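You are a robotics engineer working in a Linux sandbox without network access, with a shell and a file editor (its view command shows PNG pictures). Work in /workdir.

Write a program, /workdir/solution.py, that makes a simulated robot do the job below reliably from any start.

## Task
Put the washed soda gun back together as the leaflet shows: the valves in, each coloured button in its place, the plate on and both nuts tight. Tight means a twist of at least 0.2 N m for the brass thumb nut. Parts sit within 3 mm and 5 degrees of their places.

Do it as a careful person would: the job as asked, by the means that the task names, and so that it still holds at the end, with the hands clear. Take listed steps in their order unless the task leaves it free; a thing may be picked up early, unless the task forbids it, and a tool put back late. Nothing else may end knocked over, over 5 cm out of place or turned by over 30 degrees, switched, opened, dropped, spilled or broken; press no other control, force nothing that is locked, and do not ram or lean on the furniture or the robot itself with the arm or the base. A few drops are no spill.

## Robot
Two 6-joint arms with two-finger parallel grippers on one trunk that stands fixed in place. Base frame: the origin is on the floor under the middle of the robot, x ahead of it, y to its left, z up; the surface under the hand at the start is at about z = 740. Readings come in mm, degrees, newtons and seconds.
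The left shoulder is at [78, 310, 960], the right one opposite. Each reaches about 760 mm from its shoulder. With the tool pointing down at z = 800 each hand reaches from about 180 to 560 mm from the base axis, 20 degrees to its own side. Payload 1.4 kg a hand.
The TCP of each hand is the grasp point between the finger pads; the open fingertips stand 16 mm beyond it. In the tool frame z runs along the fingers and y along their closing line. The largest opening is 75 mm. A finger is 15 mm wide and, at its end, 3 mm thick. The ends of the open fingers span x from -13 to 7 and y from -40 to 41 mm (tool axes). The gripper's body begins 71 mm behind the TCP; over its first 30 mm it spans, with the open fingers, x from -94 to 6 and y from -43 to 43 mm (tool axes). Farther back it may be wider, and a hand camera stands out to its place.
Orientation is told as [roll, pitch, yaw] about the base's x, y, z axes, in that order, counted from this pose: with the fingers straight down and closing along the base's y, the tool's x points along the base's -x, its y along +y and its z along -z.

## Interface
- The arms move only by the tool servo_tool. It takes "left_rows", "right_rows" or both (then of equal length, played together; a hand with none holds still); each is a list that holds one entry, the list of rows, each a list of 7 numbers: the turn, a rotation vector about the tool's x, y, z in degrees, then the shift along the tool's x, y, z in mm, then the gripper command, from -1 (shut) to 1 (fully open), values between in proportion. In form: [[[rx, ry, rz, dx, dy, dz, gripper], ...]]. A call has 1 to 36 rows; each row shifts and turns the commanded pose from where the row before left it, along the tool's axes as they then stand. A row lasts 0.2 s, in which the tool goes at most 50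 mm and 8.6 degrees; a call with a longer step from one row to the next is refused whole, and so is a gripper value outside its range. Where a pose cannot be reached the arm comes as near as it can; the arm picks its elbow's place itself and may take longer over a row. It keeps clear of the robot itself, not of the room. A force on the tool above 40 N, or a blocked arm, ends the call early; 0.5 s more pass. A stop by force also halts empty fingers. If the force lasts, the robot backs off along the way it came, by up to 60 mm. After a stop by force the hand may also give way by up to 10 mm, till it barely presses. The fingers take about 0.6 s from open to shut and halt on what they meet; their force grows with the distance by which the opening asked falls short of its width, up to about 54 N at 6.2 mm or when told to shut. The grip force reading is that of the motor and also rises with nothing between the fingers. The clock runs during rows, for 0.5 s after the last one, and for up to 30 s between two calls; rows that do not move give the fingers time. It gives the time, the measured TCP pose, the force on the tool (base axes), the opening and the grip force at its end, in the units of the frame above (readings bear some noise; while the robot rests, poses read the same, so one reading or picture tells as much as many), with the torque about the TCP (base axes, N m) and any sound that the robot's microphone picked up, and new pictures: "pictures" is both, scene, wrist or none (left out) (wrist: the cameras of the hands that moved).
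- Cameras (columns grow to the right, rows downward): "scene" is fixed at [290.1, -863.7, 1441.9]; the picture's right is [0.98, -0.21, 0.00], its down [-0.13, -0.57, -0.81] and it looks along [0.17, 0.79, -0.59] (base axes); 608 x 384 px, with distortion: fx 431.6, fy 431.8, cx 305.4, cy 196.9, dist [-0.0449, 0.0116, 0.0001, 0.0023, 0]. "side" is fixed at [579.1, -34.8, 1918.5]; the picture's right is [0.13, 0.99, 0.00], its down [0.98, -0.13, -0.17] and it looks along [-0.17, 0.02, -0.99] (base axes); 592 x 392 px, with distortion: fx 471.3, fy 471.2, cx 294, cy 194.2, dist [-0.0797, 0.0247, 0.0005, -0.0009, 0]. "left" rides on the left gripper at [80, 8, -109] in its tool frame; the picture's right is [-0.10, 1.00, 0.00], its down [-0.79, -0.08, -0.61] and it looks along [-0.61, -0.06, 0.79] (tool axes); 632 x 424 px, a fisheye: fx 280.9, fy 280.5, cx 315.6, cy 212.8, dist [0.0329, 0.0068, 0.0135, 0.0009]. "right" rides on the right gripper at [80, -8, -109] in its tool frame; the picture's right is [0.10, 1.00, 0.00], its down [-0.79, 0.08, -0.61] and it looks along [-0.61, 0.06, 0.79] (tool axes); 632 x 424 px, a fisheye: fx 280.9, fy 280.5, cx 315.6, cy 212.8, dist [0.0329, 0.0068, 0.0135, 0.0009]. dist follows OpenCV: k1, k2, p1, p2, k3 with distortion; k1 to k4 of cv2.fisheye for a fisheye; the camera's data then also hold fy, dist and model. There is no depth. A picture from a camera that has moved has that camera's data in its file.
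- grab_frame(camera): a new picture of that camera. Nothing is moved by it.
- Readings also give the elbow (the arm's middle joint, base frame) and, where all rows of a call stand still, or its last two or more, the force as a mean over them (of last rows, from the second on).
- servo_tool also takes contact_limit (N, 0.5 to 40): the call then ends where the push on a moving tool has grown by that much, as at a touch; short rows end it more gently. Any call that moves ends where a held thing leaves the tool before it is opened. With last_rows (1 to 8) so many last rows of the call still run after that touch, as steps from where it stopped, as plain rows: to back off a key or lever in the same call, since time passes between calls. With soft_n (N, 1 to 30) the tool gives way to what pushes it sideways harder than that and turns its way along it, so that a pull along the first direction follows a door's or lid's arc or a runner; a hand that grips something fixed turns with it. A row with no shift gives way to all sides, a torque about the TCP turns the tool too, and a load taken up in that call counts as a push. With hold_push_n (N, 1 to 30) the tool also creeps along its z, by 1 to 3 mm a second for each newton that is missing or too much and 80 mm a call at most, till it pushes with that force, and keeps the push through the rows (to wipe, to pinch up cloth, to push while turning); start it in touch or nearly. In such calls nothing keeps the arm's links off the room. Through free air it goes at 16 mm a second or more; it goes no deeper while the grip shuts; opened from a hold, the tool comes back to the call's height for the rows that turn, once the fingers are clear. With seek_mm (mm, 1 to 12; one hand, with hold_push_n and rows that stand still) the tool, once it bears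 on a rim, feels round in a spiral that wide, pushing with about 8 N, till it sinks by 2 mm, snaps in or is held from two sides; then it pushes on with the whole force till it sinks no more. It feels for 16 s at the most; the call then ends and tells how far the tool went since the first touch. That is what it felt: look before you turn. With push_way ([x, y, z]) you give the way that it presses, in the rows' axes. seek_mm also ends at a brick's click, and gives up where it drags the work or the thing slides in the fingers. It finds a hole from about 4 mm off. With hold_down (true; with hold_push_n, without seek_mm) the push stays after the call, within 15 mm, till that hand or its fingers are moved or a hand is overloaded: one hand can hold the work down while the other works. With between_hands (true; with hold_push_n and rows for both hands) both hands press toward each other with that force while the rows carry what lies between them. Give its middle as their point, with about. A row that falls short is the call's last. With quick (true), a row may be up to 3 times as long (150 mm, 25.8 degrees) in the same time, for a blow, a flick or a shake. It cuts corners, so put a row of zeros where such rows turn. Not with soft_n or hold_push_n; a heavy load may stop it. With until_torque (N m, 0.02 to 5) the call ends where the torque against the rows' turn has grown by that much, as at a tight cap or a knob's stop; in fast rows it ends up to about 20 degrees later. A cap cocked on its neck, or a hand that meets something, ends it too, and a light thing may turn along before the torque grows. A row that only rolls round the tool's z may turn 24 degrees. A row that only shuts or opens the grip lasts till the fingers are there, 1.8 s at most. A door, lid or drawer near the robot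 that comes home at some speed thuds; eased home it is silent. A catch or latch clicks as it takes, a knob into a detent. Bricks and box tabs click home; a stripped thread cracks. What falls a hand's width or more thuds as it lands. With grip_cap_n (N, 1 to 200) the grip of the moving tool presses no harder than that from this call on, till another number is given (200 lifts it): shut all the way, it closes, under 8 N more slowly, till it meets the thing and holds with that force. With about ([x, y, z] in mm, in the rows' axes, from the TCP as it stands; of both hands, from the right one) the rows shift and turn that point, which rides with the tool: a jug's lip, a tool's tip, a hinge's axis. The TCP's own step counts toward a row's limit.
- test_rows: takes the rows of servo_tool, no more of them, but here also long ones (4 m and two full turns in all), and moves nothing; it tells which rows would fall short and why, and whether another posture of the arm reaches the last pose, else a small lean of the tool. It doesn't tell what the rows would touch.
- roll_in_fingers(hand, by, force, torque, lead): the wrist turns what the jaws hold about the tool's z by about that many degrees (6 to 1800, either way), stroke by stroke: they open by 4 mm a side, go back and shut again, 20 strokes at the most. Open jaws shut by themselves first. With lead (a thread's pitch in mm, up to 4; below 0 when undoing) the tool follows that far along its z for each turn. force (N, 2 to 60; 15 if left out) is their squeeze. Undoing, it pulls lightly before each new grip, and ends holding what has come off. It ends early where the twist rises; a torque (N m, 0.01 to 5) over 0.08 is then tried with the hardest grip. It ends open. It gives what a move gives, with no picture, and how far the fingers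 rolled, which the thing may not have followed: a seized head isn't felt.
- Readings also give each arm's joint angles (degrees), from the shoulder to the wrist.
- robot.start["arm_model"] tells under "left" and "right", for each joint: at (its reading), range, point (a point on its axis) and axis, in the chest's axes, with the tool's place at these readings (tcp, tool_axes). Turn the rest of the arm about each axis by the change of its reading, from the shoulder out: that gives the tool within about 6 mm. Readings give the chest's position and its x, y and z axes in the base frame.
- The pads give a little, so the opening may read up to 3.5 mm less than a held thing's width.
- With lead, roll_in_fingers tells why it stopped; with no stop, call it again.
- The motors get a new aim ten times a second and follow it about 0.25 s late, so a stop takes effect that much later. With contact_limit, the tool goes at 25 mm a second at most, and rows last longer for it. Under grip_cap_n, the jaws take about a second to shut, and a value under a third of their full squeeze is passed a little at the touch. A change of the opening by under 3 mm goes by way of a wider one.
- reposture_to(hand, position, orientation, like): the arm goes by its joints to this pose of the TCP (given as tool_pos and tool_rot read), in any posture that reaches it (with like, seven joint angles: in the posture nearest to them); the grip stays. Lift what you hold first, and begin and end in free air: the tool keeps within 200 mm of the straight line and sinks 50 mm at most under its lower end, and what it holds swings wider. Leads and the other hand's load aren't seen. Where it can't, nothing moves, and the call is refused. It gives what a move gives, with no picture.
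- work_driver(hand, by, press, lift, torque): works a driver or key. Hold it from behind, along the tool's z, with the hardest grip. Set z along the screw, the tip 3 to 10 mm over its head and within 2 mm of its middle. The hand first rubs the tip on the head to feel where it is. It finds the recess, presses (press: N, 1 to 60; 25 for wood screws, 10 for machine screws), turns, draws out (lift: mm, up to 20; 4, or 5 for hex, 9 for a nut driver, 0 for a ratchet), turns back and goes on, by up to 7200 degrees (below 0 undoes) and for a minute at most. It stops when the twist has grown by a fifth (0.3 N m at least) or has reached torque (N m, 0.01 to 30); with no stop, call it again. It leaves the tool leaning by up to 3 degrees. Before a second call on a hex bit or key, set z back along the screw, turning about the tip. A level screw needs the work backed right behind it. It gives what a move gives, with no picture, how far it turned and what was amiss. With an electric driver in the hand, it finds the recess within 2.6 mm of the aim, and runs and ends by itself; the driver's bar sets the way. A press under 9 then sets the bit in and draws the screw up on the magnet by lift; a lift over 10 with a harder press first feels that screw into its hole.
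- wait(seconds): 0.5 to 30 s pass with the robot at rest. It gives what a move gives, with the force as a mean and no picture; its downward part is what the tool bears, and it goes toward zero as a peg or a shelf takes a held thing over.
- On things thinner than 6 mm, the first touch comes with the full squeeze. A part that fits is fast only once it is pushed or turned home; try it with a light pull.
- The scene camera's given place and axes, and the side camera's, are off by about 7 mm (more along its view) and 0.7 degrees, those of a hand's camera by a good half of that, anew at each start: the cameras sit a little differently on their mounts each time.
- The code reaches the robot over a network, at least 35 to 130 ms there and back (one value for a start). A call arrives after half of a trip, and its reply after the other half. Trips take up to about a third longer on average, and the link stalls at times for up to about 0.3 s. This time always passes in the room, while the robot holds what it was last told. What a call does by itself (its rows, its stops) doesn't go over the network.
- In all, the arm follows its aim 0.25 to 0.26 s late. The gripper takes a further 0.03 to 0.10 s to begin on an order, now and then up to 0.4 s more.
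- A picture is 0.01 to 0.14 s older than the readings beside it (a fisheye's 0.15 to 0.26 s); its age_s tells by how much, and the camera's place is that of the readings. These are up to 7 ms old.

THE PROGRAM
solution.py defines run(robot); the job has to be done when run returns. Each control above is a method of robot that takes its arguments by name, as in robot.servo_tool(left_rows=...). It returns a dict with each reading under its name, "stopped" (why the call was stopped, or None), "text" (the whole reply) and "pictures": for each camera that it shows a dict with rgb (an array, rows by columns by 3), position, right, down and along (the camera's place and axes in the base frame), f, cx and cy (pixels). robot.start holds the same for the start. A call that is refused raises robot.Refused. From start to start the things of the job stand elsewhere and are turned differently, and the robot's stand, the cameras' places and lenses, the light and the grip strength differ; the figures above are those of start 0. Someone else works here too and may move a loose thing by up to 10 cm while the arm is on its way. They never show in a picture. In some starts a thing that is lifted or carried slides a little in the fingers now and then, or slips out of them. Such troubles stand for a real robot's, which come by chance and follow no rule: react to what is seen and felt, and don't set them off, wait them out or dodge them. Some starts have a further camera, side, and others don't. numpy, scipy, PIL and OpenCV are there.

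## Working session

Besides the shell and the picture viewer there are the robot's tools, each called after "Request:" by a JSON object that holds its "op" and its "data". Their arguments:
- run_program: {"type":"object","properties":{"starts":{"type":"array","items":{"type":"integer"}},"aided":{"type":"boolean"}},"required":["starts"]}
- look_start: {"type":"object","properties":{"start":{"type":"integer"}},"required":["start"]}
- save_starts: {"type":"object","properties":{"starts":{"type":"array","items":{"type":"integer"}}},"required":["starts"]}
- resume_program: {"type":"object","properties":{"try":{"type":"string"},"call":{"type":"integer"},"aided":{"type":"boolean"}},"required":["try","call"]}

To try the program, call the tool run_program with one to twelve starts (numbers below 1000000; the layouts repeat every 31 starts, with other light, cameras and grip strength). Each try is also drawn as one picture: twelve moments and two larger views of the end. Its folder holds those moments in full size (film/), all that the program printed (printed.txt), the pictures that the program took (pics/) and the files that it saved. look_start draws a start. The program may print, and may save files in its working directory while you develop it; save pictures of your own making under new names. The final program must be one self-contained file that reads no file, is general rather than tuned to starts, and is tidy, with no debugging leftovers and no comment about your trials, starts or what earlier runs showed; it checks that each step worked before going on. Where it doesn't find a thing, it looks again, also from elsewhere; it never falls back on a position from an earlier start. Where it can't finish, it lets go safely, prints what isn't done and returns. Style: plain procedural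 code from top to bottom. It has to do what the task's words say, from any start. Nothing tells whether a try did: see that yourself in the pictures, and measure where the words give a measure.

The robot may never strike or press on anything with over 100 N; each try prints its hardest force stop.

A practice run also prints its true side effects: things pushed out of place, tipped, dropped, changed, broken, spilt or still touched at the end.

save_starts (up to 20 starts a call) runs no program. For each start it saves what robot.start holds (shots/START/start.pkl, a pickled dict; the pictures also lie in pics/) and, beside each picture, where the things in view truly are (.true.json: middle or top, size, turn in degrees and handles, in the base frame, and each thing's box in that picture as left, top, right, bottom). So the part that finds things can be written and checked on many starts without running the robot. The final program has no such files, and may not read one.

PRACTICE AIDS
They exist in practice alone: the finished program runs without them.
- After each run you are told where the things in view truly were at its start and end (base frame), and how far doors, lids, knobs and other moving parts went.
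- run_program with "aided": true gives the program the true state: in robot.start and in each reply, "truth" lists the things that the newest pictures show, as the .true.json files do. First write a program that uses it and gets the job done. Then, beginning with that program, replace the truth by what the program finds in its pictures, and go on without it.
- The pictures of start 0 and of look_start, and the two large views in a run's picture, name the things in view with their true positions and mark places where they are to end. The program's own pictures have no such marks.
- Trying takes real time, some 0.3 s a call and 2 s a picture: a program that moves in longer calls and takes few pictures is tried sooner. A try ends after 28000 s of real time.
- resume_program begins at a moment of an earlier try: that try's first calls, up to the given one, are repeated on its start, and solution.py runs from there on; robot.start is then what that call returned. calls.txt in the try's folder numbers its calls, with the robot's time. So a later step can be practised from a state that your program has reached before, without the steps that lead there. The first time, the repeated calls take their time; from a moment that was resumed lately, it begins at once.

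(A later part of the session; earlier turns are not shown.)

```bash
cd /workdir; cat src/c_*.py src/d_*.py
```

```text
# ---------------------------------------------------------------- finding the small parts

NEEDED = {'valve': 6, 'button': 6, 'nut': 2}
LYING_TILT = {'valve': 84, 'button': 96, 'nut': 90}
# Heights on a valve that are bright, black, bright, black and bright: it wears two O-rings.
VALVE_BANDS = [-11.5, -8.7, -5.2, -1.6, 1.5]
SURE, FAINT = 0.5, 0.27


def find_leaflet(views):
    """Fits the leaflet, which stands behind the board's right half and leans back."""
    guesses = [new_thing('leaflet', place_on(job.board, [x, 270, 120]), job.board['R'] @ about(X, 61)) for x in (265, 310, 355, 400)]
    shares = [adjust(views, [one], [40, 40, 2, 2, 2, 8], (28, 20, 12, 7, 4, 2.5), [job.gun])[0] for one in guesses]
    return guesses[int(np.argmax(shares))]


def study(view):
    """Adds to a view the maps by which small parts are told: edge directions, corners, colour and dark lines."""
    rgb = smoothed(view)
    image = np.sqrt(rgb + 10) * 16
    slope = cv2.Scharr(image, -1, 1, 0) / 32 + 1j * cv2.Scharr(image, -1, 0, 1) / 32
    direction, energy = (slope ** 2).sum(2), (np.abs(slope) ** 2).sum(2)
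    maps = np.dstack([direction.real, direction.imag, energy]).astype(np.float32)
    wide = cv2.GaussianBlur(maps, (0, 0), 3.5)
    corner = np.log1p(np.maximum(0.47 * wide[..., 2] - length(wide[..., :2]) / 2, 0) / 6)
    vivid = np.clip((1 - (rgb.min(2) + 12) / (rgb.max(2) + 12) - 0.25) / 0.2, 0, 1)
    grey = view['rgb'].mean(2, np.float32) + 25
    dark = np.clip(2.5 - 2.5 * grey / cv2.morphologyEx(grey, cv2.MORPH_CLOSE, np.ones((5, 5), np.uint8)), 0, 1)
    area = open_area(view)[..., None]
    direction = np.dstack([maps[..., :2] / (maps[..., 2:] + 30) * area, area])
    return dict(view, area=view['area'].copy(), direction=direction, corner=corner, vivid=vivid, dark=dark)


def blot_out(views, thing):
    """Takes a thing that is known out of studied views, so that it cannot pass for another."""
    for view in views:
        outline = cv2.convexHull(project(view, edges_of(thing, view)[:, :3]).clip(-999, 1999).round().astype(np.int32))
        for name, margin in (('direction', 2), ('area', 5)):
            cv2.fillConvexPoly(view[name], outline, 0)
            cv2.polylines(view[name], [outline], True, 0, 2 * margin + 1)


def part_at(kind, spot, axis, ground):
    return new_thing(kind, [spot[0], spot[1], ground + resting_height(kind, axis)], swing(Z, axis))


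def axes_at(tilt, step):
    return about(Z, np.arange(0, 360, step)) @ about(Y, tilt) @ Z


def tilt_of(part):
    return angle_between(part['R'][:, 2], Z)


def inner_points(part):
    """Points inside a part, wide enough apart to tell the colour of most of its picture."""
    return place_on(part, [(0.5 * solid[4] * x, 0.5 * solid[4] * y, z) for solid in SOLIDS[part['kind']]
                           for z in np.arange(solid[2] + 2.5, solid[3] - 2, 3.5) for x, y in ((1, 0), (0, 1), (-1, 0), (0, -1))])


def likeness(view, part, shifts, others):
    """How well a view shows the part at each of these shifts from its place, and what share of it is in sight.

    Edges of one direction alone count for little, for any straight line has those.
    """
    rows = edges_of(part, view)
    rows = rows[~hidden_by(part, rows[:, :3], view['eye'])]
    weights = rows[:, 6] / rows[:, 6].sum() * in_sight(view, None, rows[:, :3], others)
    pixels, normals = in_picture(view, rows)
    moves = (project(view, part['p'] + shifts) - project(view, part['p']))[..., None, :]
    wanted = np.c_[normals[:, 0] ** 2 - normals[:, 1] ** 2, 2 * normals[:, 0] * normals[:, 1]]
    found = sample(view['direction'], pixels + moves)
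    agreement, seen = (found[..., 0] * wanted[:, 0] + found[..., 1] * wanted[:, 1]) * weights, found[..., 2] @ weights
    score = agreement.sum(-1) - 0.6 * length(agreement @ (wanted - weights @ wanted / (weights.sum() + 1e-6)))
    vivid = sample(view['vivid'], project(view, inner_points(part)) + moves).mean(-1)
    if part['kind'] != 'valve':
        return score - 0.3 * seen * (1 - vivid), seen
    front = bearing((view['eye'] - part['p']) @ part['R'])
    arcs = place_on(part, 4.25 * about(Z, front + np.arange(-40, 41, 20)) @ X + np.multiply.outer(VALVE_BANDS, Z)[:, None])
    low, ring, between, upper, high = np.moveaxis(sample(view['dark'], project(view, arcs) + moves[..., None, :]).mean(-1), -1, 0)
    return score + seen * (0.25 * np.maximum(ring + upper - between - np.maximum(low, high), 0) - 0.3 * vivid), seen


def best_match(views, guesses, span, step, others=(), plane=(X, Y)):
    """The best of these guesses, shifted in the plane to where it scores highest; several views may differ a little."""
    steps = np.arange(-span, span + 0.01, step)
    shifts, best = np.stack(np.meshgrid(steps, steps), -1) @ plane, None
    slack = np.arange(-round(3 / step), round(3 / step) + 1) * step
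    for part in guesses:
        total, count = 0, 0.05
        for view in views:
            score, seen = likeness(view, part, shifts, others)
            if len(views) > 1:
                score = grey_dilation(score, structure=-0.008 * np.add.outer(slack ** 2, slack ** 2))
            near = min(1, 200 / length(part['p'] - view['eye'])) ** 3
            total, count = total + near * score, count + near * (0.75 * seen + 0.25)
        scores = total / count
        if not best or scores.max() > best['score']:
            best = dict(part, p=part['p'] + shifts.reshape(-1, 3)[scores.argmax()], score=scores.max())
    return best


def polish(views, part, others):
    """Fits a part that rests on something closely to the first view, and scores it anew in all."""
    part = best_match(views[:1], [part], 3, 0.75, others)
    loose = 0.2 if abs(tilt_of(part) - 90) > 85 else 4
    adjust(views[:1], [part], [2.5, 2.5, 0.4 + loose / 8, loose / 2, loose / 2, 10], (2.5, 2, 1.5), others)
    return dict(part, score=best_match(views, [part], 1.5 * len(views), 0.75, others)['score'])


def could_rest(part):
    """Tells whether a part in this pose would stand or lie on something, or lean between two things."""
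    points = place_on(part, EDGES[part['kind']][:, :3])
    gaps = np.array([points[:, 2].min() - TABLE] + [distance_to(thing, points).min() for thing in (job.board, job.plate, job.gun)])
    steady = np.abs(tilt_of(part) - np.array([0, 180, LYING_TILT[part['kind']], 64 * (part['kind'] == 'nut')])).min() < 12
    return gaps.min() > -4 and (gaps < 3).sum() >= (1 if steady else 2)


def identify(views, spot, toppled):
    """The small part that explains the pictures of this spot best, either on end or, if asked, toppled as well."""
    others = [thing for thing in (job.board, job.gun, job.plate) if distance_to(thing, spot + 3 * Z) < 90]
    grounds = np.unique(ground_at(spot + 16 * np.vstack([axes_at(90, 90), Z])).round())
    found = [best_match(views, [part_at(kind, spot, axis, ground)], 13.5, 1.5, others)
             for kind in NEEDED for axis in (Z, -Z)[:1 + (kind != 'valve')] for ground in grounds]
    if toppled:
        vivid = np.mean([sample(cv2.blur(view['vivid'], (7, 7)), project(view, spot[None] - 3 * Z)) for view in views])
        for kind in ['valve'] * bool(vivid < 0.6) + ['button', 'nut'] * bool(vivid > 0.15):
            rings = [(axes_at(LYING_TILT[kind], 15), ground) for ground in grounds]
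            rings += [(axes_at(tilt, 30), grounds[0]) for tilt in (35, 62, 120) if len(grounds) > 1 or kind == 'nut']
            found += [best_match(views, [part_at(kind, spot, axis, ground) for axis in axes], 12, 1.5, others) for axes, ground in rings]
    found = [polish(views, part, others) for part in sorted(found, key=lambda part: -part['score'])[:4] if part['score'] > FAINT / 2]
    for part in found:
        part['score'] -= (0.03 if len(views) > 1 else 0.18) * (tilt_of(part) > 10)
        part['score'] -= 0.2 * (not could_rest(part)) + 0.05 * (distance_to(job.gun, part['p']) < 16)
    return max(found, key=lambda part: part['score'], default=None)


def sight_weights(view, points):
    """How well a view shows each of these points: 0 if hidden, 1 from close by."""
    seen = in_sight(view, view['area'], points, [job.gun, job.leaflet])
    return seen * np.minimum(1, 200 / length(points - view['eye'])) ** 2


def clearest(views, point):
    """Up to three views that show a point well, from sides as different as may be."""
    weights = np.array([sight_weights(view, point + [Z, -7 * Z]).mean() for view in views])
    sights, chosen = np.array([point - view['eye'] for view in views]), []
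    while len(chosen) < 3 and weights.max() > 0.15:
        chosen.append(weights.argmax())
        weights = weights * (1 - 0.6 * np.exp(-(angle_between(sights, sights[chosen[-1]]) / 25) ** 2))
        weights[chosen] = 0
    return [views[k] for k in chosen]


def table_grid(cell, ceiling=30):
    """Points 10 mm over the table and all on it that is under the ceiling, as far round the board as a part may get."""
    xs, ys = np.meshgrid(np.arange(-480, 480, cell), np.arange(-200, 330, cell))
    points = place_on(job.board, np.stack([xs, ys, 0 * xs + ceiling], -1))
    points[..., 2] = ground_at(points) + 10
    return points


def may_hold_part(points):
    """Rules out the gun, the plate, the leaflet, the rack and what is beyond the table's edge."""
    local = (points - job.board['p']) @ job.board['R']
    rack = (np.abs(local[..., :2] - SOLIDS['board'][1, :2]) < SOLIDS['board'][1, 4:6] - 2).all(-1)
    apart = np.min([distance_to(thing, points) for thing in (job.plate, job.gun, job.leaflet)], axis=0)
    return ~rack & (local[..., 1] > -197) & (apart > 5)


def likely_spots(views, centre, radius, ceiling=30):
    """Places round a centre where all studied views that see them show something small, the clearest first."""
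    grid = table_grid(3.0, ceiling)
    coarse, total, count = grid[::2, ::2], 0, 0.15
    for view in views:
        weight = cv2.resize(sight_weights(view, coarse.reshape(-1, 3)).reshape(coarse.shape[:2]), grid.shape[1::-1])
        total, count = total + weight * sample(view['corner'], project(view, grid)), count + weight
    vote = (total / count * may_hold_part(grid) * (length((grid - centre)[..., :2]) < radius)).astype(np.float32)
    peaks = (vote == cv2.dilate(vote, np.ones((5, 5), np.uint8))) & (vote > 1.3) & (grid[..., 2] > BOARD + ceiling - 50)
    return list(grid[peaks][np.argsort(-vote[peaks])][:40])


def colour_of(views, part):
    """A button's colour, as logarithms: red over green, green over blue, and brightness against the table."""
    found = []
    for view in views:
        rgb = sample(view['rgb'], project(view, inner_points(part))) * view['balance'] + 8
        rgb = np.log(np.median(rgb[np.argsort(rgb.min(1) / rgb.max(1))[:len(rgb) * 2 // 3]], axis=0))
        found.append([rgb[0] - rgb[1], rgb[1] - rgb[2], rgb.max() - np.log(view['level'])])
    return np.median(found, axis=0)


def lacking():
    known = [part['kind'] for part in job.loose + job.gun['riders']]
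    return [kind for kind, count in NEEDED.items() if known.count(kind) < count]


def gather(views, centre, radius, least, ceiling=30):
    """Adds to the loose parts those that these views show round a place; returns the spots that stay unexplained."""
    views, spots = [study(view) for view in views], []
    for thing in job.loose + job.gun['riders']:
        blot_out(views, thing)
    for toppled, enough in ((False, SURE), (True, least)):
        found, spots = [], likely_spots(views, centre, radius, ceiling) if lacking() else []
        for spot in spots:
            seen_from = clearest(views, spot)
            part = seen_from and all(distance_to(part, spot) > 5 for part in job.loose) and identify(seen_from, spot, toppled)
            part and trace('spot', toppled, spot.round(), len(seen_from), part['kind'], part['p'].round(), round(tilt_of(part)), part['score'])  #DEV
            if part and part['score'] > enough:
                found.append((dict(part, hue=colour_of(seen_from, part)), seen_from))
        for part, seen_from in sorted(found, key=lambda pair: -pair[0]['score']):
            apart = min(length(part['p'] - one['p']) for one in job.loose + job.gun['riders'])
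            if (part['kind'] in lacking() and apart > (12 if part['score'] > 0.33 else 22)
                    and best_match(seen_from, [part], 3, 0.75, [job.board, job.gun])['score'] > enough - 0.03):
                trace('FOUND', part['kind'], part['p'], 'tilt', tilt_of(part), bearing(part['R'][:, 2]), part['score'], part['hue'])  #DEV
                job.loose.append(part)
                blot_out(views, part)
    return [spot for spot in spots if all(distance_to(part, spot) > 10 for part in job.loose)]


# ---------------------------------------------------------------- moving the arms

# Friction holds each joint this far behind its command; a small swing to one side first makes that repeatable.
PLAY = np.array([0.2, 0.6, 0.45, 0.35, 0.25, 0.3])
UNSTICK = np.array([0.9, -2.5, -1.2, 1.2, 1.5, 1.5])
PARKED = {'left': np.array([20.0, 5, 90, 82, 0, 0]), 'right': np.array([-25.0, 5, 90, 82, 0, 0])}
RISE = 30.0
# An arm that is held much farther than this from its command counts as blocked.
STRETCH = 74.0
# With its elbow straighter than this, an arm does not follow the rows steadily.
LEAST_ELBOW = 28.5


def hand_balls(hand, width):
    """The hand as balls in its tool frame: middle, radius and the margin that each should keep."""
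    heights = np.array([16.5, 11, 5, -2, -10, -20, -32, -46, -60])
    back, inner, outer = [np.interp(heights, FINGER[:, 0], FINGER[:, k]) for k in (1, 2, 3)]
    balls = [(x, side * (width / 2 + y), z, 0, 1.5 + 0.3 * (16.5 - z))
             for z, far, *ys in zip(heights, back, inner, outer) for side in (1, -1)
             for x in np.linspace(far, FINGER_FRONT, 3) for y in (ys if z > 0 else ys[1:])]
    balls += [(x, y, -86, 15, 22) for x in (-79, -43, -7) for y in (-32, 0, 32)]
    balls += [(-44, 0, z, 36, 22) for z in (-125, -166, -240)]
    return np.array(balls + [(40, 0, -112, 16, 22), (86, 8 if hand == 'left' else -8, -117, 24, 22)])


def obstacles(without=()):
    things = [job.stand, job.wall, job.board, job.leaflet, job.gun, *job.gun['riders'], *job.loose]
    return [thing for thing in things if not any(thing is one for one in without)]


def crowding(balls, p, R, things, floor=TABLE):
    """How hemmed in the hand is at these poses: 0 in the open, 1 where it touches."""
    points = p[:, None] + balls[:, :3] @ R.swapaxes(1, 2)
    gaps = points[..., 2] - floor
    for thing in things:
        near = length(points - thing['p']) < RADIUS[thing['kind']] + balls[:, 3:].sum(1)
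        wary = 4 * any(thing is part for part in job.loose)
        gaps[near] = np.minimum(gaps[near], distance_to(thing, points[near]) - wary)
    return np.maximum(1 - (gaps - balls[:, 3]) / balls[:, 4], 0).max(1)


def joints_of(hand):
    joints = read_joints(job.reply, hand)
    return joints + joint_errors(hand, joints)


def commanded(hand):
    return job.command[hand] + joint_errors(hand, job.command[hand])


def joints_for(hand, p, R, force=None, at=(0, 0, 0)):
    """Joint angles for a pose; with a force, those at which the soft joints exert it there at a point of the tool."""
    joints = joints_at(hand, p, R)[0]
    joints = joints + max(0, LEAST_ELBOW - joints[2]) * np.array([0, -0.5, 1, -0.5, 0, 0])
    if force is None:
        return joints
    nearby, axes = tool_pose(hand, joints + 0.1 * np.eye(6))
    levers = (nearby + axes @ at - p - R @ at) / np.radians(0.1) / 1000
    strain = levers @ force / STIFFNESS
    return joints + strain * min(1, STRETCH / (length(strain @ (nearby - p)) / 0.1 + 1))


def rows_through(hand, corners):
    """Rows that take the arm through these joint angles, rounded as the robot takes them, and where they end."""
    steps, rows = [], []
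    for a, b in zip(corners, corners[1:]):
        p, R = arm_pose(np.linspace(a, b, 11))
        pace = max(length(np.diff(p, axis=0)).max() / 40, length(turn_of(R[:-1].swapaxes(1, 2) @ R[1:])).max() / 8)
        steps += list(np.linspace(a, b, int(10 * pace) + 2)[1:])
    at, axes = arm_pose(corners[0])
    for p, R in zip(*arm_pose(np.array(steps))):
        spin, shift = turn_of(axes.T @ R).round(2), ((p - at) @ axes).round(1)
        at, axes = at + axes @ shift, axes @ turn(spin)
        rows.append([*spin.tolist(), *shift.tolist(), job.width[hand] / 37.5 - 1])
    return rows, arm_joints(at, axes)[0]


def take_command(hand):
    """Rows count from the commanded pose, which is known only once it has been given outright."""
    job.command[hand], job.lag[hand] = read_joints(job.reply, hand), np.zeros(3)
    position, orientation, like = (list(job.reply[hand + key]) for key in ('_tool_pos', '_tool_rot', '_joint angles'))
    try:
        job.reply = job.robot.reposture_to(hand=hand, position=position, orientation=orientation, like=like)
    except job.robot.Refused as refusal:
        print('the %s arm keeps its last command: %s' % (hand, refusal))
    said(hand, job.command[hand], 0, 'take command')  #DEV


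def follow(hand, path, width=None, picture=False):
    """Takes the arm through these joint angles; returns a view from where it ends if asked to."""
    job.hand, job.width[hand] = hand, job.width[hand] if width is None else float(np.clip(width, 0, 75))
    path = np.vstack([*path] + [path[-1]] * 2 * picture)
    rows, end = rows_through(hand, np.vstack([job.command[hand], path - joint_errors(hand, path - joint_errors(hand, path))]))
    for first in range(0, len(rows), 36):
        pictures = 'wrist' if picture and first + 36 >= len(rows) else 'none'
        try:
            job.reply = job.robot.servo_tool(**{hand + '_rows': [rows[first:first + 36]]}, pictures=pictures)
            stopped = job.reply['stopped'] or next((key for key in job.reply if 'out of reach' in key), None)
        except job.robot.Refused as refusal:
            stopped = str(refusal)
        said(hand, path[-1], len(rows), stopped)  #DEV
        if stopped:
            take_command(hand)
            raise Trouble(stopped)
    job.command[hand] = end
    return new_view(hand, job.reply) if picture else None


def pose_of(hand):
    return dict(zip('pR', tool_pose(hand, joints_of(hand))))


def set_opening(hand, width):
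    follow(hand, [commanded(hand)] * 2, width)


def route(hand, goal):
    """The way to these joint angles that keeps best clear of everything, the load included."""
    balls = hand_balls(hand, job.width[hand])
    if job.held:
        ends = SOLIDS[job.held['kind']][:, 4].max() * np.array([-X, 0 * X, X])
        balls = np.vstack([balls, np.c_[place_on(job.grip, ends), [[30 if job.held is job.plate else 15, 0]] * 3]])
    balls[:, 4] = 35
    things, start, best = obstacles(), commanded(hand), (np.inf, None)
    higher = [[end - [0, rise, 0, 0, 0, 0] for rise in (0, 8, 18)] + [np.r_[end[0], PARKED[hand][1:4], end[4:]]]
              for end in (start, goal)]

    def cost(a, b):
        steps = np.linspace(a, b, int(np.abs(b - a)[:3].max() / 1.5 + np.abs(b - a)[3:].max() / 6) + 2)
        p, R = tool_pose(hand, steps)
        return (0.02 + crowding(balls, p, R, things, BOARD + 25) ** 4)[1:].sum()

    for first in higher[0]:
        for second in higher[1]:
            total = cost(start, first) + cost(second, goal)
            total += cost(first, second) if total < best[0] else 0
            best = (total, [first, second, goal]) if total < best[0] else best
    return best[1]


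def park(hand):
    if np.abs(commanded(hand) - PARKED[hand]).max() > 8:
        follow(hand, route(hand, PARKED[hand]))


def travel(hand, p, R, width=None):
    """Brings the hand to a pose in free air, with the other one out of its way; returns the view from there."""
    park(HANDS[1 - HANDS.index(hand)])
    return follow(hand, route(hand, joints_for(hand, p, R)), width, picture=True)


def line(hand, a, b, R, step, force=None, at=(0, 0, 0)):
    return [joints_for(hand, p, R, force, at) for p in np.linspace(a, b, int(length(b - a) / step) + 2)[1:]]


def descent(hand, p, R, rise=RISE):
    """A way down to a pose on which each joint ends by moving the same way every time, and so lags alike."""
    p = p + job.lag[hand]
    path = np.array([joints_for(hand, p + rise * Z, R)] + line(hand, p + rise * Z, p, R, 7.6))
    path[:, 1] -= np.linspace(1, 0, len(path)) * max(0, path[0, 1] - path[-1, 1] + 2.5)
    return list(np.vstack([path[0], [path[0] + UNSTICK] * 2, path[0], path]) - np.sign(UNSTICK) * PLAY)


def learn_lag(hand, miss):
    job.lag[hand] = np.clip(job.lag[hand] + 0.35 * np.clip(miss, -4, 4), -6, 6)


def lower(hand, p, R, leeway=1.5, rise=RISE):
    """Comes down to a pose, anew till the arm is within the leeway of its height; tells whether the way was free."""
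    for _ in range(4):
        follow(hand, descent(hand, p, R, rise))
        miss = p - pose_of(hand)['p']
        trace('lower miss', miss, 'had', job.lag[hand])  #DEV
        if miss[2] < -6 and job.reply[hand + '_contact_force'][2] > 4:
            trace('BLOCKED')  #DEV
            return False
        learn_lag(hand, miss)
        if abs(miss[2]) < leeway and length(miss[:2]) < leeway + 1:
            break
    return True


def look(hand):
    """Eases the joints, so that none is about to slip, and takes a picture."""
    return follow(hand, [joints_of(hand)], picture=True)


def lift(hand, height, picture=True):
    """Goes straight up, or by the shoulder alone where the arm cannot; returns the view from there."""
    path = [joints_of(hand)]
    p, R = tool_pose(hand, path[0])
    for rise in np.linspace(0, height, int(height / 8) + 2)[1:]:
        joints, room = joints_at(hand, p + rise * Z, R)
        path.append(joints if room > 6 else path[-1] - [0, 1.2, 0, 0, 0, 0])
    return follow(hand, [joints + 1.5 * PLAY * np.clip(path[-1] - path[0], -1, 1) for joints in path[1:]], picture=picture)


def look_at(point, distance, earlier=()):
    """Takes a picture of a point from about this far, and from another side than the earlier ones."""
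    best = np.inf, None
    heading, lean, up, far = combinations(np.arange(-120, 121, 20), (-15, 5, 25, 45), (0, 18), distance * np.array([1, 1.25, 1.6]))
    R = attitude(heading, lean)
    sight = rotated(R, about(Y, up - 18) @ Z)
    eyes = point - far[:, None] * sight
    cost = 2 * far / distance + ((angle_between(sight, -Z) - 38) / 30) ** 2 + up / 90
    cost += 9 * np.any([hidden_by(thing, eyes, point + offset) for thing in (job.gun, job.leaflet)
                        for offset in (-6 * Z, 12 * X, -12 * X, 12 * Y, -12 * Y)], axis=0)
    for view in earlier:
        cost += 1.5 * np.exp(-(angle_between(sight, point - view['eye']) / 25) ** 2)
    for hand in HANDS:
        p = eyes - R @ job.mount[hand]['p']
        joints, room = joints_at(hand, p, R)
        total = np.where(room > 8, cost + np.abs(joints - commanded(hand)).max(1) / 150, np.inf)
        balls = hand_balls(hand, 8)
        balls[:, 4] = 30
        total[room > 8] += 30 * crowding(balls, p[room > 8], R[room > 8], obstacles(), BOARD + 15) ** 2
        best = (total.min(), (hand, p[total.argmin()], R[total.argmin()])) if total.min() < best[0] else best
    return travel(*best[1], 8) if best[0] < 22 else None
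```

```bash
cd /workdir; cat src/e_*.py
```

```text
# ---------------------------------------------------------------- planning grips

# Where each thing is gripped: height on its axis, how far the fingertips pass that, and its width there.
HOLDS = {'valve': (9.5, 3.5, 12), 'button': (3, 5, 17), 'nut': (5, 6, 25), 'plate': (0, 4, 58)}
FLANGE_HOLD, STUD_HOLD = (-7.7, 5, 21), (16, 8, 6)
# Height of each part's middle over the gun's top when it is put on, and how far it slides in on the way there.
SEATING = {'valve': (-3.7, 17.2), 'button': (9.2, 9.3), 'plate': (6.5, 19), 'nut': (26, 8)}
# How far from upright each part may be let go and still stand.
STEADY = {'valve': 3, 'button': 18, 'nut': 7, 'plate': 3}
LEANS = np.arange(-40, 51, 5.0)
# How far a part that cannot be gripped is raked in at a time.
RAKE = 45.0


def pad_point(lean, depth):
    """The point amid the pads that is this much higher than their lowest corner."""
    down = about(Y, lean) @ Z
    tip = np.multiply.outer(1.5 + lean / 10, X) + 16.5 * Z
    lowest = np.maximum(down @ [FINGER_FRONT, 0, 16.5], down @ [-3.5, 0, 16.5])
    return tip + (lowest - (tip * down).sum(-1) - depth)[..., None] * down


def pose_costs(hand, p, R, width, things, headroom=40):
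    """How awkward each of these poses is to come down to; infinite where it cannot be done."""
    room = np.minimum(joints_at(hand, p, R)[1], joints_at(hand, p + headroom * Z, R)[1])
    costs, fine = np.full(len(p), np.inf), np.flatnonzero(room > 3)
    balls = hand_balls(hand, width)
    for rise in (0, RISE / 2, RISE):
        crowd = crowding(balls, p[fine] + rise * Z, R[fine], things)
        costs[fine] = np.where(crowd < 0.72, (costs[fine] if rise else (14 / room[fine]) ** 2) + crowd ** 2, np.inf)
        fine = fine[crowd < 0.72]
    return costs


def grip_poses(part, heading, lean, bank):
    """For hands that point these ways: the tool's poses, the part's axis once the jaws have squared it, and its width."""
    kind, R = part['kind'], attitude(heading, lean, bank)
    height, depth, width = FLANGE_HOLD if kind == 'button' and tilt_of(part) > 135 else HOLDS[kind]
    axis = part['R'][:, 2] @ R
    endwise = np.abs(axis[..., 1:2]) > 0.8
    contact = part['p'] + height * part['R'][:, 2] * (1 - axis[..., 1:2] ** 2)
    squared = unit(axis * np.where(endwise, Y, X + Z))
    width = np.where(endwise[..., 0], np.ptp(SOLIDS[kind][:, 2:4]), width)
    ground = ground_at(place_on(part, np.array([Y, -Y]) * 32 * (kind == 'plate')) + 3 * Z).max()
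    depth = np.minimum(depth, contact[..., 2] - ground - np.maximum(1.8, 0.6 + (width / 2 + 8) * np.abs(R[..., 2, 1])))
    return contact - rotated(R, pad_point(lean, depth)), R, squared, width


def mishaps(hand, p, R, middle, things):
    """The cost of grips that would pinch a neighbour of the part, or in which the gun hides it from the camera."""
    neighbours = [thing for thing in things if any(thing is part for part in job.loose)]
    costs = np.where(crowding(hand_balls(hand, 0), p, R, neighbours, 0) < 0.72, 0, np.inf)
    if any(thing is job.gun for thing in things):
        eyes = p + R @ job.mount[hand]['p']
        costs += 10 * np.any([hidden_by(job.gun, eyes + rise * Z, middle + offset) for rise in (0, 40)
                              for offset in 9 * axes_at(90, 90)], axis=0)
    return costs


def listed(hand, part, costs, **fields):
    """The ways to a part that can be taken, each as a dict, the handiest first; those like one that has failed come later."""
    for failed in job.failed_grips:
        if failed['hand'] == hand and length(place_on(failed, failed['middle']) - part['p']) < 20:
            costs = costs + 6 * np.exp(-(length(turn_of(fields['R'] @ failed['R'].T)) / 30) ** 2)
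    fields.update(cost=costs, middle=rotated(fields['R'].swapaxes(1, 2), part['p'] - fields['p']))
    return [dict({name: values[k] for name, values in fields.items()}, hand=hand) for k in np.argsort(costs) if costs[k] < np.inf]


def ways_to_hold(hand, part, things, banks=(0,)):
    """All grips that this hand can take on a loose part; for a toppled one that has no other, the jaws are banked about it."""
    plate = part['kind'] == 'plate'
    heading, lean, bank = combinations(bearing(part['R'][:, 0 if plate else 2]) + np.arange(0, 360, 180 if plate else 10), LEANS, banks)
    p, R, axis, width = grip_poses(part, heading, lean, bank)
    askew = angle_between(rotated(R, axis), part['R'][:, 2])
    opening = np.minimum(width + np.where(bank, 8 + askew / 3, 12 + askew / 2), 75)
    costs = (askew / 12) ** 2 + (bank / 9) ** 2 + (joints_at(hand, p, R)[0][:, 5] / 90) ** 2 + np.abs(axis[:, 1])
    for wide in np.unique(np.ceil(opening / 2) * 2):
        alike = np.ceil(opening / 2) * 2 == wide
        costs[alike] += pose_costs(hand, p[alike], R[alike], wide, things)
    fine = costs < np.inf
    costs[fine] += mishaps(hand, p[fine], R[fine], part['p'], things)
    if costs.min() > 8 and banks == (0,) and 15 < tilt_of(part) < 165 and not plate:
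        return ways_to_hold(hand, part, things, (-20, -13, 0, 13, 20))
    return listed(hand, part, costs, p=p, R=R, heading=heading, lean=lean, bank=bank, axis=axis, width=width, opening=opening)


def ways_to_rake(hand, part, things):
    """Ways to lay the shut fingers over a small part's far edge; rolled, so that the camera is aside, the hand reaches farther."""
    points = place_on(part, EDGES[part['kind']][:, :3])
    heading, lean, roll = combinations(bearing(part['p'] - SHOULDER[hand]) + np.arange(-20, 21, 10), (45, 50, 55, 60), (-90, 90))
    R, outward = attitude(heading, lean) @ about(Z, roll), about(Z, heading) @ X
    tips = part['p'] + outward * (((points - part['p']) @ outward.T).max(0) + 6)[:, None]
    tips[:, 2] = max(points[:, 2].max() - 12, ground_at(part['p']) + 3)
    p = tips - R @ [-2, 0, 16.5]
    costs = pose_costs(hand, p, R, 0, things) + pose_costs(hand, p - RAKE * outward + 10 * Z, R, 0, things)
    return listed(hand, part, costs, p=p, R=R, lean=lean, outward=outward, opening=0 * lean)


def distinct_grips(part):
    """The handiest grip of each hand for each way in which the part can sit in the fingers."""
    grips = {}
    for hand in HANDS:
        for grip in ways_to_hold(hand, part, obstacles([part])):
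            along = grip['R'][:, 0] @ part['R'][:, 2] > 0 and tilt_of(part) > 15
            grips.setdefault((hand, grip['lean'], along, round(grip['axis'][1])), grip)
    return list(grips.values())


def seated(seat):
    """A part as it stands when it has been put on this seat."""
    return new_thing(seat['kind'], place_on(job.gun, seat['place'] + SEATING[seat['kind']][0] * Z), job.gun['R'])


def ways_to_seat(grip, part, seat):
    """Tool axes that bring a gripped part to its seat on the gun, with their costs."""
    lean = np.degrees(np.arctan2(-grip['axis'][0], -grip['axis'][2]))
    if abs(grip['axis'][1]) > 0.5 or not -20 <= lean <= 32:
        return np.eye(3)[None], np.array([np.inf])
    R = job.gun['R'] @ attitude(np.arange(0, 360, 180 if part['kind'] == 'plate' else 10), lean)
    p = seated(seat)['p'] - R @ grip['middle']
    costs = pose_costs(grip['hand'], p, R, grip['width'] + 5, obstacles([part]), SEATING[part['kind']][1] + 45)
    return R, costs + ((lean - 8) / 14) ** 2 + (joints_at(grip['hand'], p, R)[0][:, 5] / 90) ** 2


def plan_seating(part, seat):
    """The best way to take a part straight to its seat, as its cost, the grip and the tool's axes there."""
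    best = np.inf, None, None
    for grip in distinct_grips(part):
        R, costs = ways_to_seat(grip, part, seat)
        if grip['cost'] + costs.min() < best[0]:
            best = grip['cost'] + costs.min(), grip, R[costs.argmin()]
    return best


def from_shoulders(points):
    return np.array([length((points - SHOULDER[hand])[..., :2]) for hand in HANDS])


def free_spots(part, shunned):
    """Places to set a part down, with their costs: flat, in the open and near a hand that also reaches the gun."""
    x, y = combinations(np.arange(300, 520, 20.0), np.arange(-500, 501, 20.0))
    spots, size = np.c_[x, y, 0 * x + 780], RADIUS[part['kind']]
    grounds = np.array([ground_at(spots + (size + 12) * way) for way in axes_at(90, 45)])
    spots[:, 2] = ground_at(spots)
    gaps = [distance_to(one, spots + 10 * Z) for one in job.loose if one is not part]
    gaps += [distance_to(gun, spots + 10 * Z) - 45 for gun in [job.gun, *shunned]]
    gap = np.min(gaps, axis=0) - size
    reach = np.maximum(from_shoulders(spots) - 430, 0) + np.maximum(330 - from_shoulders(spots), 0)
    reach += 2 * np.maximum(from_shoulders(job.gun['p']) - 530, 0)[:, None] * (not shunned)
    costs = (reach.min(0) / 40) ** 2 + np.maximum(70 - gap, 0) / 20 + np.maximum(360 - x, 0) / 30 + 2 * (spots[:, 2] < BOARD - 3)
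    fine = (np.abs(grounds - spots[:, 2]).max(0) < 1) & (spots[:, 2] < BOARD + 3) & (gap > 15)
    fine &= (((spots - job.board['p']) @ job.board['R'])[:, 1] > -150) & (distance_to(job.board, spots) < 115)
    return spots[fine], costs[fine]


def can_be_raised(part, middles, axes):
    """Tells for places of a lying part whether a hand can take it so that it stands up when the hand leans the other way."""
    both = attitude(bearing(axes) + 180, 45), attitude(bearing(axes), -40)
    return np.any([np.maximum(*(pose_costs(hand, middles + 11 * Z, R, width, obstacles([part])) for width in (0, 40))) < 2.5
                   for hand in HANDS for R in both], axis=0)


def way_to_set_down(grip, part, upright, spots, spot_costs):
    """How to set a gripped part down on its foot or its side: the cost, the tool's axes and the place of the part."""
    kind, hand = part['kind'], grip['hand']
    tilts = angle_between(attitude(0, LEANS) @ grip['axis'], Z)
    amiss = tilts / STEADY[kind] if upright else np.abs(tilts - LYING_TILT.get(kind, np.inf)) / 28
    merit = 2 * amiss + (LEANS / 70) ** 2
    if amiss[merit.argmin()] > 1 or not len(spots):
        return np.inf, None, None
    handy = np.argsort(spot_costs + np.maximum(from_shoulders(spots)[HANDS.index(hand)] - 430, 0) / 40)[:80 if upright else 150:3]
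    k, heading = combinations(handy, np.arange(-120, 121, 20))
    R = attitude(heading, LEANS[merit.argmin()] + 0 * heading)
    axes = R @ grip['axis']
    middles = spots[k] + resting_height(kind, axes[0]) * Z
    p = middles - R @ grip['middle']
    costs = pose_costs(hand, p + Z, R, grip['width'] + 14, obstacles([part]))
    costs += merit.min() + spot_costs[k] + (joints_at(hand, p, R)[0][:, 5] / 90) ** 2
    if not upright:
        gains_anyway = tilt_of(part) > 135 or from_shoulders(part['p']).min() > 530
        costs += np.where(can_be_raised(part, middles, axes), 50, 70 if gains_anyway else np.inf)
    return costs.min(), R[costs.argmin()], middles[costs.argmin()]


def plan_relay(part, shunned=()):
    """The best grip to stand a part on a free spot or, failing that, to lay it there so that it can then be stood up."""
    spots, best = free_spots(part, shunned), (np.inf, None)
    grips = sorted(distinct_grips(part), key=lambda grip: grip['cost'])
    for upright in (True, False) if tilt_of(part) > 15 else (True,):
        for grip in grips:
            if grip['cost'] + 50 * (not upright) < best[0]:
                best = min(best, (grip['cost'] + way_to_set_down(grip, part, upright, *spots)[0], grip), key=lambda way: way[0])
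    return best[1]


# ---------------------------------------------------------------- planning where the gun goes
# The gun is too heavy to carry. Eased up by one stud it trails after the hand like a cart; places
# and directions on the table are complex numbers here.

TRAIL = {0: 140.0, 1: -70.0}


def flat(points):
    return points[..., 0] + 1j * points[..., 1]


def gap_to_gun(centre, way, points):
    """How far points on the table are from the gun's foot, for each of its poses."""
    local = (points - centre[..., None]) / way[..., None]
    return np.hypot(np.maximum(np.abs(local.real - 25) - 123, 0), np.maximum(np.abs(local.imag) - 45, 0))


def trailed(stud, pulls):
    """The gun's places and directions after each 10 mm by which a stud is drawn these ways."""
    start, end = flat(place_on(job.gun, [STUDS[stud], TRAIL[stud] * X]))
    centres, ways = [], []
    for step in range(25):
        head = start + 10 * step * pulls
        way = (end - head) / np.abs(end - head) * np.sign(TRAIL[stud])
        end = head + way * (TRAIL[stud] - STUDS[stud, 0])
        centres, ways = centres + [head - way * STUDS[stud, 0]], ways + [way]
    return np.array(centres), np.array(ways)


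def on_board(centre, way, points=(-98 + 45j, -98 - 45j, 148 + 45j, 148 - 45j)):
    """Points of the gun, by default the corners of its foot, in the board's axes, for each of its poses."""
    return (centre[..., None] + way[..., None] * np.array(points) - flat(job.board['p'])) / flat(job.board['R'][:, 0])


def edge_room(centre, way):
    """How much nearer to the table's edge the gun may get before its studs or its weight are in danger of leaving the board."""
    return (on_board(centre, way, (-58, 20, 58)).imag + SOLIDS['board'][0, 5] - [10, 35, 10]).min(-1)


def overhang(centre, way):
    """How far each corner of the gun's foot is beyond the board's edge."""
    corners = on_board(centre, way)
    return np.maximum(np.abs(corners.real) - SOLIDS['board'][0, 4], np.abs(corners.imag) - SOLIDS['board'][0, 5])


def climbing(centres, ways):
    """Tells for each of the gun's poses on its way whether a foot is about to come up onto the board."""
    over = overhang(centres, ways)
    return ((over > -10) & (over < 45) & (np.gradient(over, axis=0) < -0.5) & (over[0] > 0)).any(-1)


def corridors(grips):
    """Some of the handier of these ways to a part, each as the low balls of the hand: places and radii."""
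    least = min((grip['cost'] for grip in grips), default=0)
    grips, found = [grip for grip in grips if grip['cost'] < least + 6], []
    for grip in grips[::len(grips) // 12 + 1]:
        balls = hand_balls(grip['hand'], grip['opening'])[::-1]
        balls = np.vstack([balls[:13], balls[13::6]])
        low = place_on(grip, balls[:, :3])[:, 2] - balls[:, 3] < GUN_TOP + 25
        found.append((flat(place_on(grip, balls[low, :3])), balls[low, 3]))
    return found


def without_gun(ways_to, part, hands):
    things = obstacles([part, job.gun, *job.gun['riders']])
    return [way for hand in hands for way in ways_to(hand, part, things)]


def bars(centre, way, ways_in):
    """Tells for each of the gun's poses whether there are ways to a part and it bars them all."""
    barred = np.full(centre.shape, bool(ways_in))
    for places, radii in ways_in:
        barred &= (gap_to_gun(centre, way, places) - radii).min(-1) < 10
    return barred


def gun_costs(centre, way, ways_to_plate):
    """How unhandy the gun is at these poses: for both hands, and for one of those that can bring the plate."""
    reach = np.array([np.abs(centre - flat(SHOULDER[hand])) for hand in HANDS])
    over, for_plate = np.stack([centre.real, centre.imag, np.full(centre.shape, GUN_TOP + 75)], -1), -np.inf
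    for hand, ways_in in ways_to_plate.items():
        room = np.max([joints_at(hand, over, attitude(np.angle(way, deg=True) + flip, 15))[1] for flip in (0, 180)], axis=0)
        for_plate = np.maximum(for_plate, np.minimum(room, 15) - 20 * bars(centre, way, ways_in))
    cost = np.maximum(reach.min(0) - 470, 0) / 8 + np.maximum(reach.max(0) - 500, 0) / 25 + np.maximum(420 - centre.real, 0) / 10
    cost += 0.5 * (overhang(centre, way).max(-1) > 10) + np.maximum(-edge_room(centre, way), 0) / 2
    cost += np.interp(-on_board(centre, way).imag.min(-1) - SOLIDS['board'][0, 5], (0, 15, 140), (0, 5, 10))
    return cost + (15 - for_plate) / 2


def grips_on_stud(stud, shift):
    """The best hand and tool axes to draw a stud this far, with their cost."""
    heading, lean = combinations(np.arange(-90, 91, 15), np.arange(10, 51, 10.0))
    R, best = attitude(heading, lean), (np.inf, None, None)
    p = place_on(job.gun, STUDS[stud] + STUD_HOLD[0] * Z) - rotated(R, pad_point(lean, STUD_HOLD[1]))
    for hand in HANDS:
        costs = pose_costs(hand, p, R, 22, obstacles()) + (lean / 30) ** 2 + (joints_at(hand, p, R)[0][:, 5] / 50) ** 2
        costs[np.minimum(joints_at(hand, p + shift, R)[1], joints_at(hand, p + 2 * RISE * Z, R)[1]) < 14] = np.inf
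        best = (costs.min(), hand, (heading[costs.argmin()], lean[costs.argmin()])) if costs.min() < best[0] else best
    return best


def plan_drag(least_gain):
    """The pull that makes the gun handiest, if one gains enough: stud, shift, the gun's poses and the parts in its way."""
    parts = [part for part in job.loose if part is not job.plate]
    ways_in = [corridors(without_gun(ways_to_hold, part, HANDS) or without_gun(ways_to_rake, part, HANDS)) for part in parts]
    ways_to_plate = {hand: corridors([grip for grip in without_gun(ways_to_hold, part, [hand]) if 0 <= grip['lean'] <= 25])
                     for hand in HANDS for part in job.loose if part is job.plate}
    ways_to_plate = {hand: ways for hand, ways in ways_to_plate.items() if ways} or dict.fromkeys(HANDS, [])
    fixed = [place_on(job.board, top_outline(solid, 15)[:, :3]) for solid in SOLIDS['board'][1:]]
    fixed += [place_on(part, top_outline(SOLIDS['plate'][0], 15)[:, :3]) for part in job.loose if part is job.plate]
    pulls, options = np.exp(1j * np.radians(np.arange(0, 360, 15))), []
    for stud in (0, 1):
        centre, way = trailed(stud, pulls)
        cost, barred = gun_costs(centre, way, ways_to_plate), np.stack([bars(centre, way, ways) for ways in ways_in], -1)
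        gaps = gap_to_gun(centre, way, flat(np.array([part['p'] for part in parts]))) - [RADIUS[part['kind']] for part in parts]
        swept = np.logical_or.accumulate(gaps < np.minimum(gaps[0, 0] - 3, 15 + 12 * climbing(centre, way)[..., None]))
        now = cost[0, 0] + 8 * barred[0, 0].sum()
        cost += 8 * (barred & ~swept).sum(-1) + 0.7 * swept.sum(-1) + 1.5 + 0.7 * stud + np.arange(25)[:, None] / 25
        cost += sum(10 * (np.abs(pulls - pull) < 0.4) for failed, pull in job.failed_pulls if failed == stud)
        gaps = gap_to_gun(centre, way, flat(np.vstack(fixed)))
        cost[np.logical_or.accumulate((gaps < np.minimum(gaps[0, 0] - 1, 18)).any(-1)) | (swept & barred[0, 0]).any(-1)] = np.inf
        # The gun may swing round less than a cart would, or not at all.
        room = np.minimum(edge_room(centre, way), edge_room(centre[0] + 10 * np.arange(25)[:, None] * pulls, way[0]))
        cost[np.logical_or.accumulate(room < min(room[0, 0] - 1, 0))] = np.inf
        cost[:2] = cost[:, (pulls / way[0]).real * np.sign(TRAIL[stud]) > 0.3] = np.inf
        options += [(cost[k, i], stud, 10 * k * np.array([pulls[i].real, pulls[i].imag, 0]), centre[:k + 1, i], way[:k + 1, i], swept[k, i])
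                    for k, i in zip(*np.nonzero(cost < now - least_gain))]
    trace('gun cost', now, 'barred', barred[0, 0].sum(), 'options', len(options))  #DEV
    for cost, stud, shift, centres, ways, swept in sorted(options, key=lambda option: option[0])[:150]:
        if grips_on_stud(stud, shift)[0] < np.inf:
            poses = [new_thing('gun', [c.real, c.imag, GUN_TOP], about(Z, np.angle(w, deg=True))) for c, w in zip(centres, ways)]
            trace('drag', cost, stud, shift, 'to', poses[-1]['p'], bearing(poses[-1]['R'][:, 0]), 'blockers', swept.sum())  #DEV
            return stud, shift, poses[::-2], [part for part, hit in zip(parts, swept) if hit]
    return None
```

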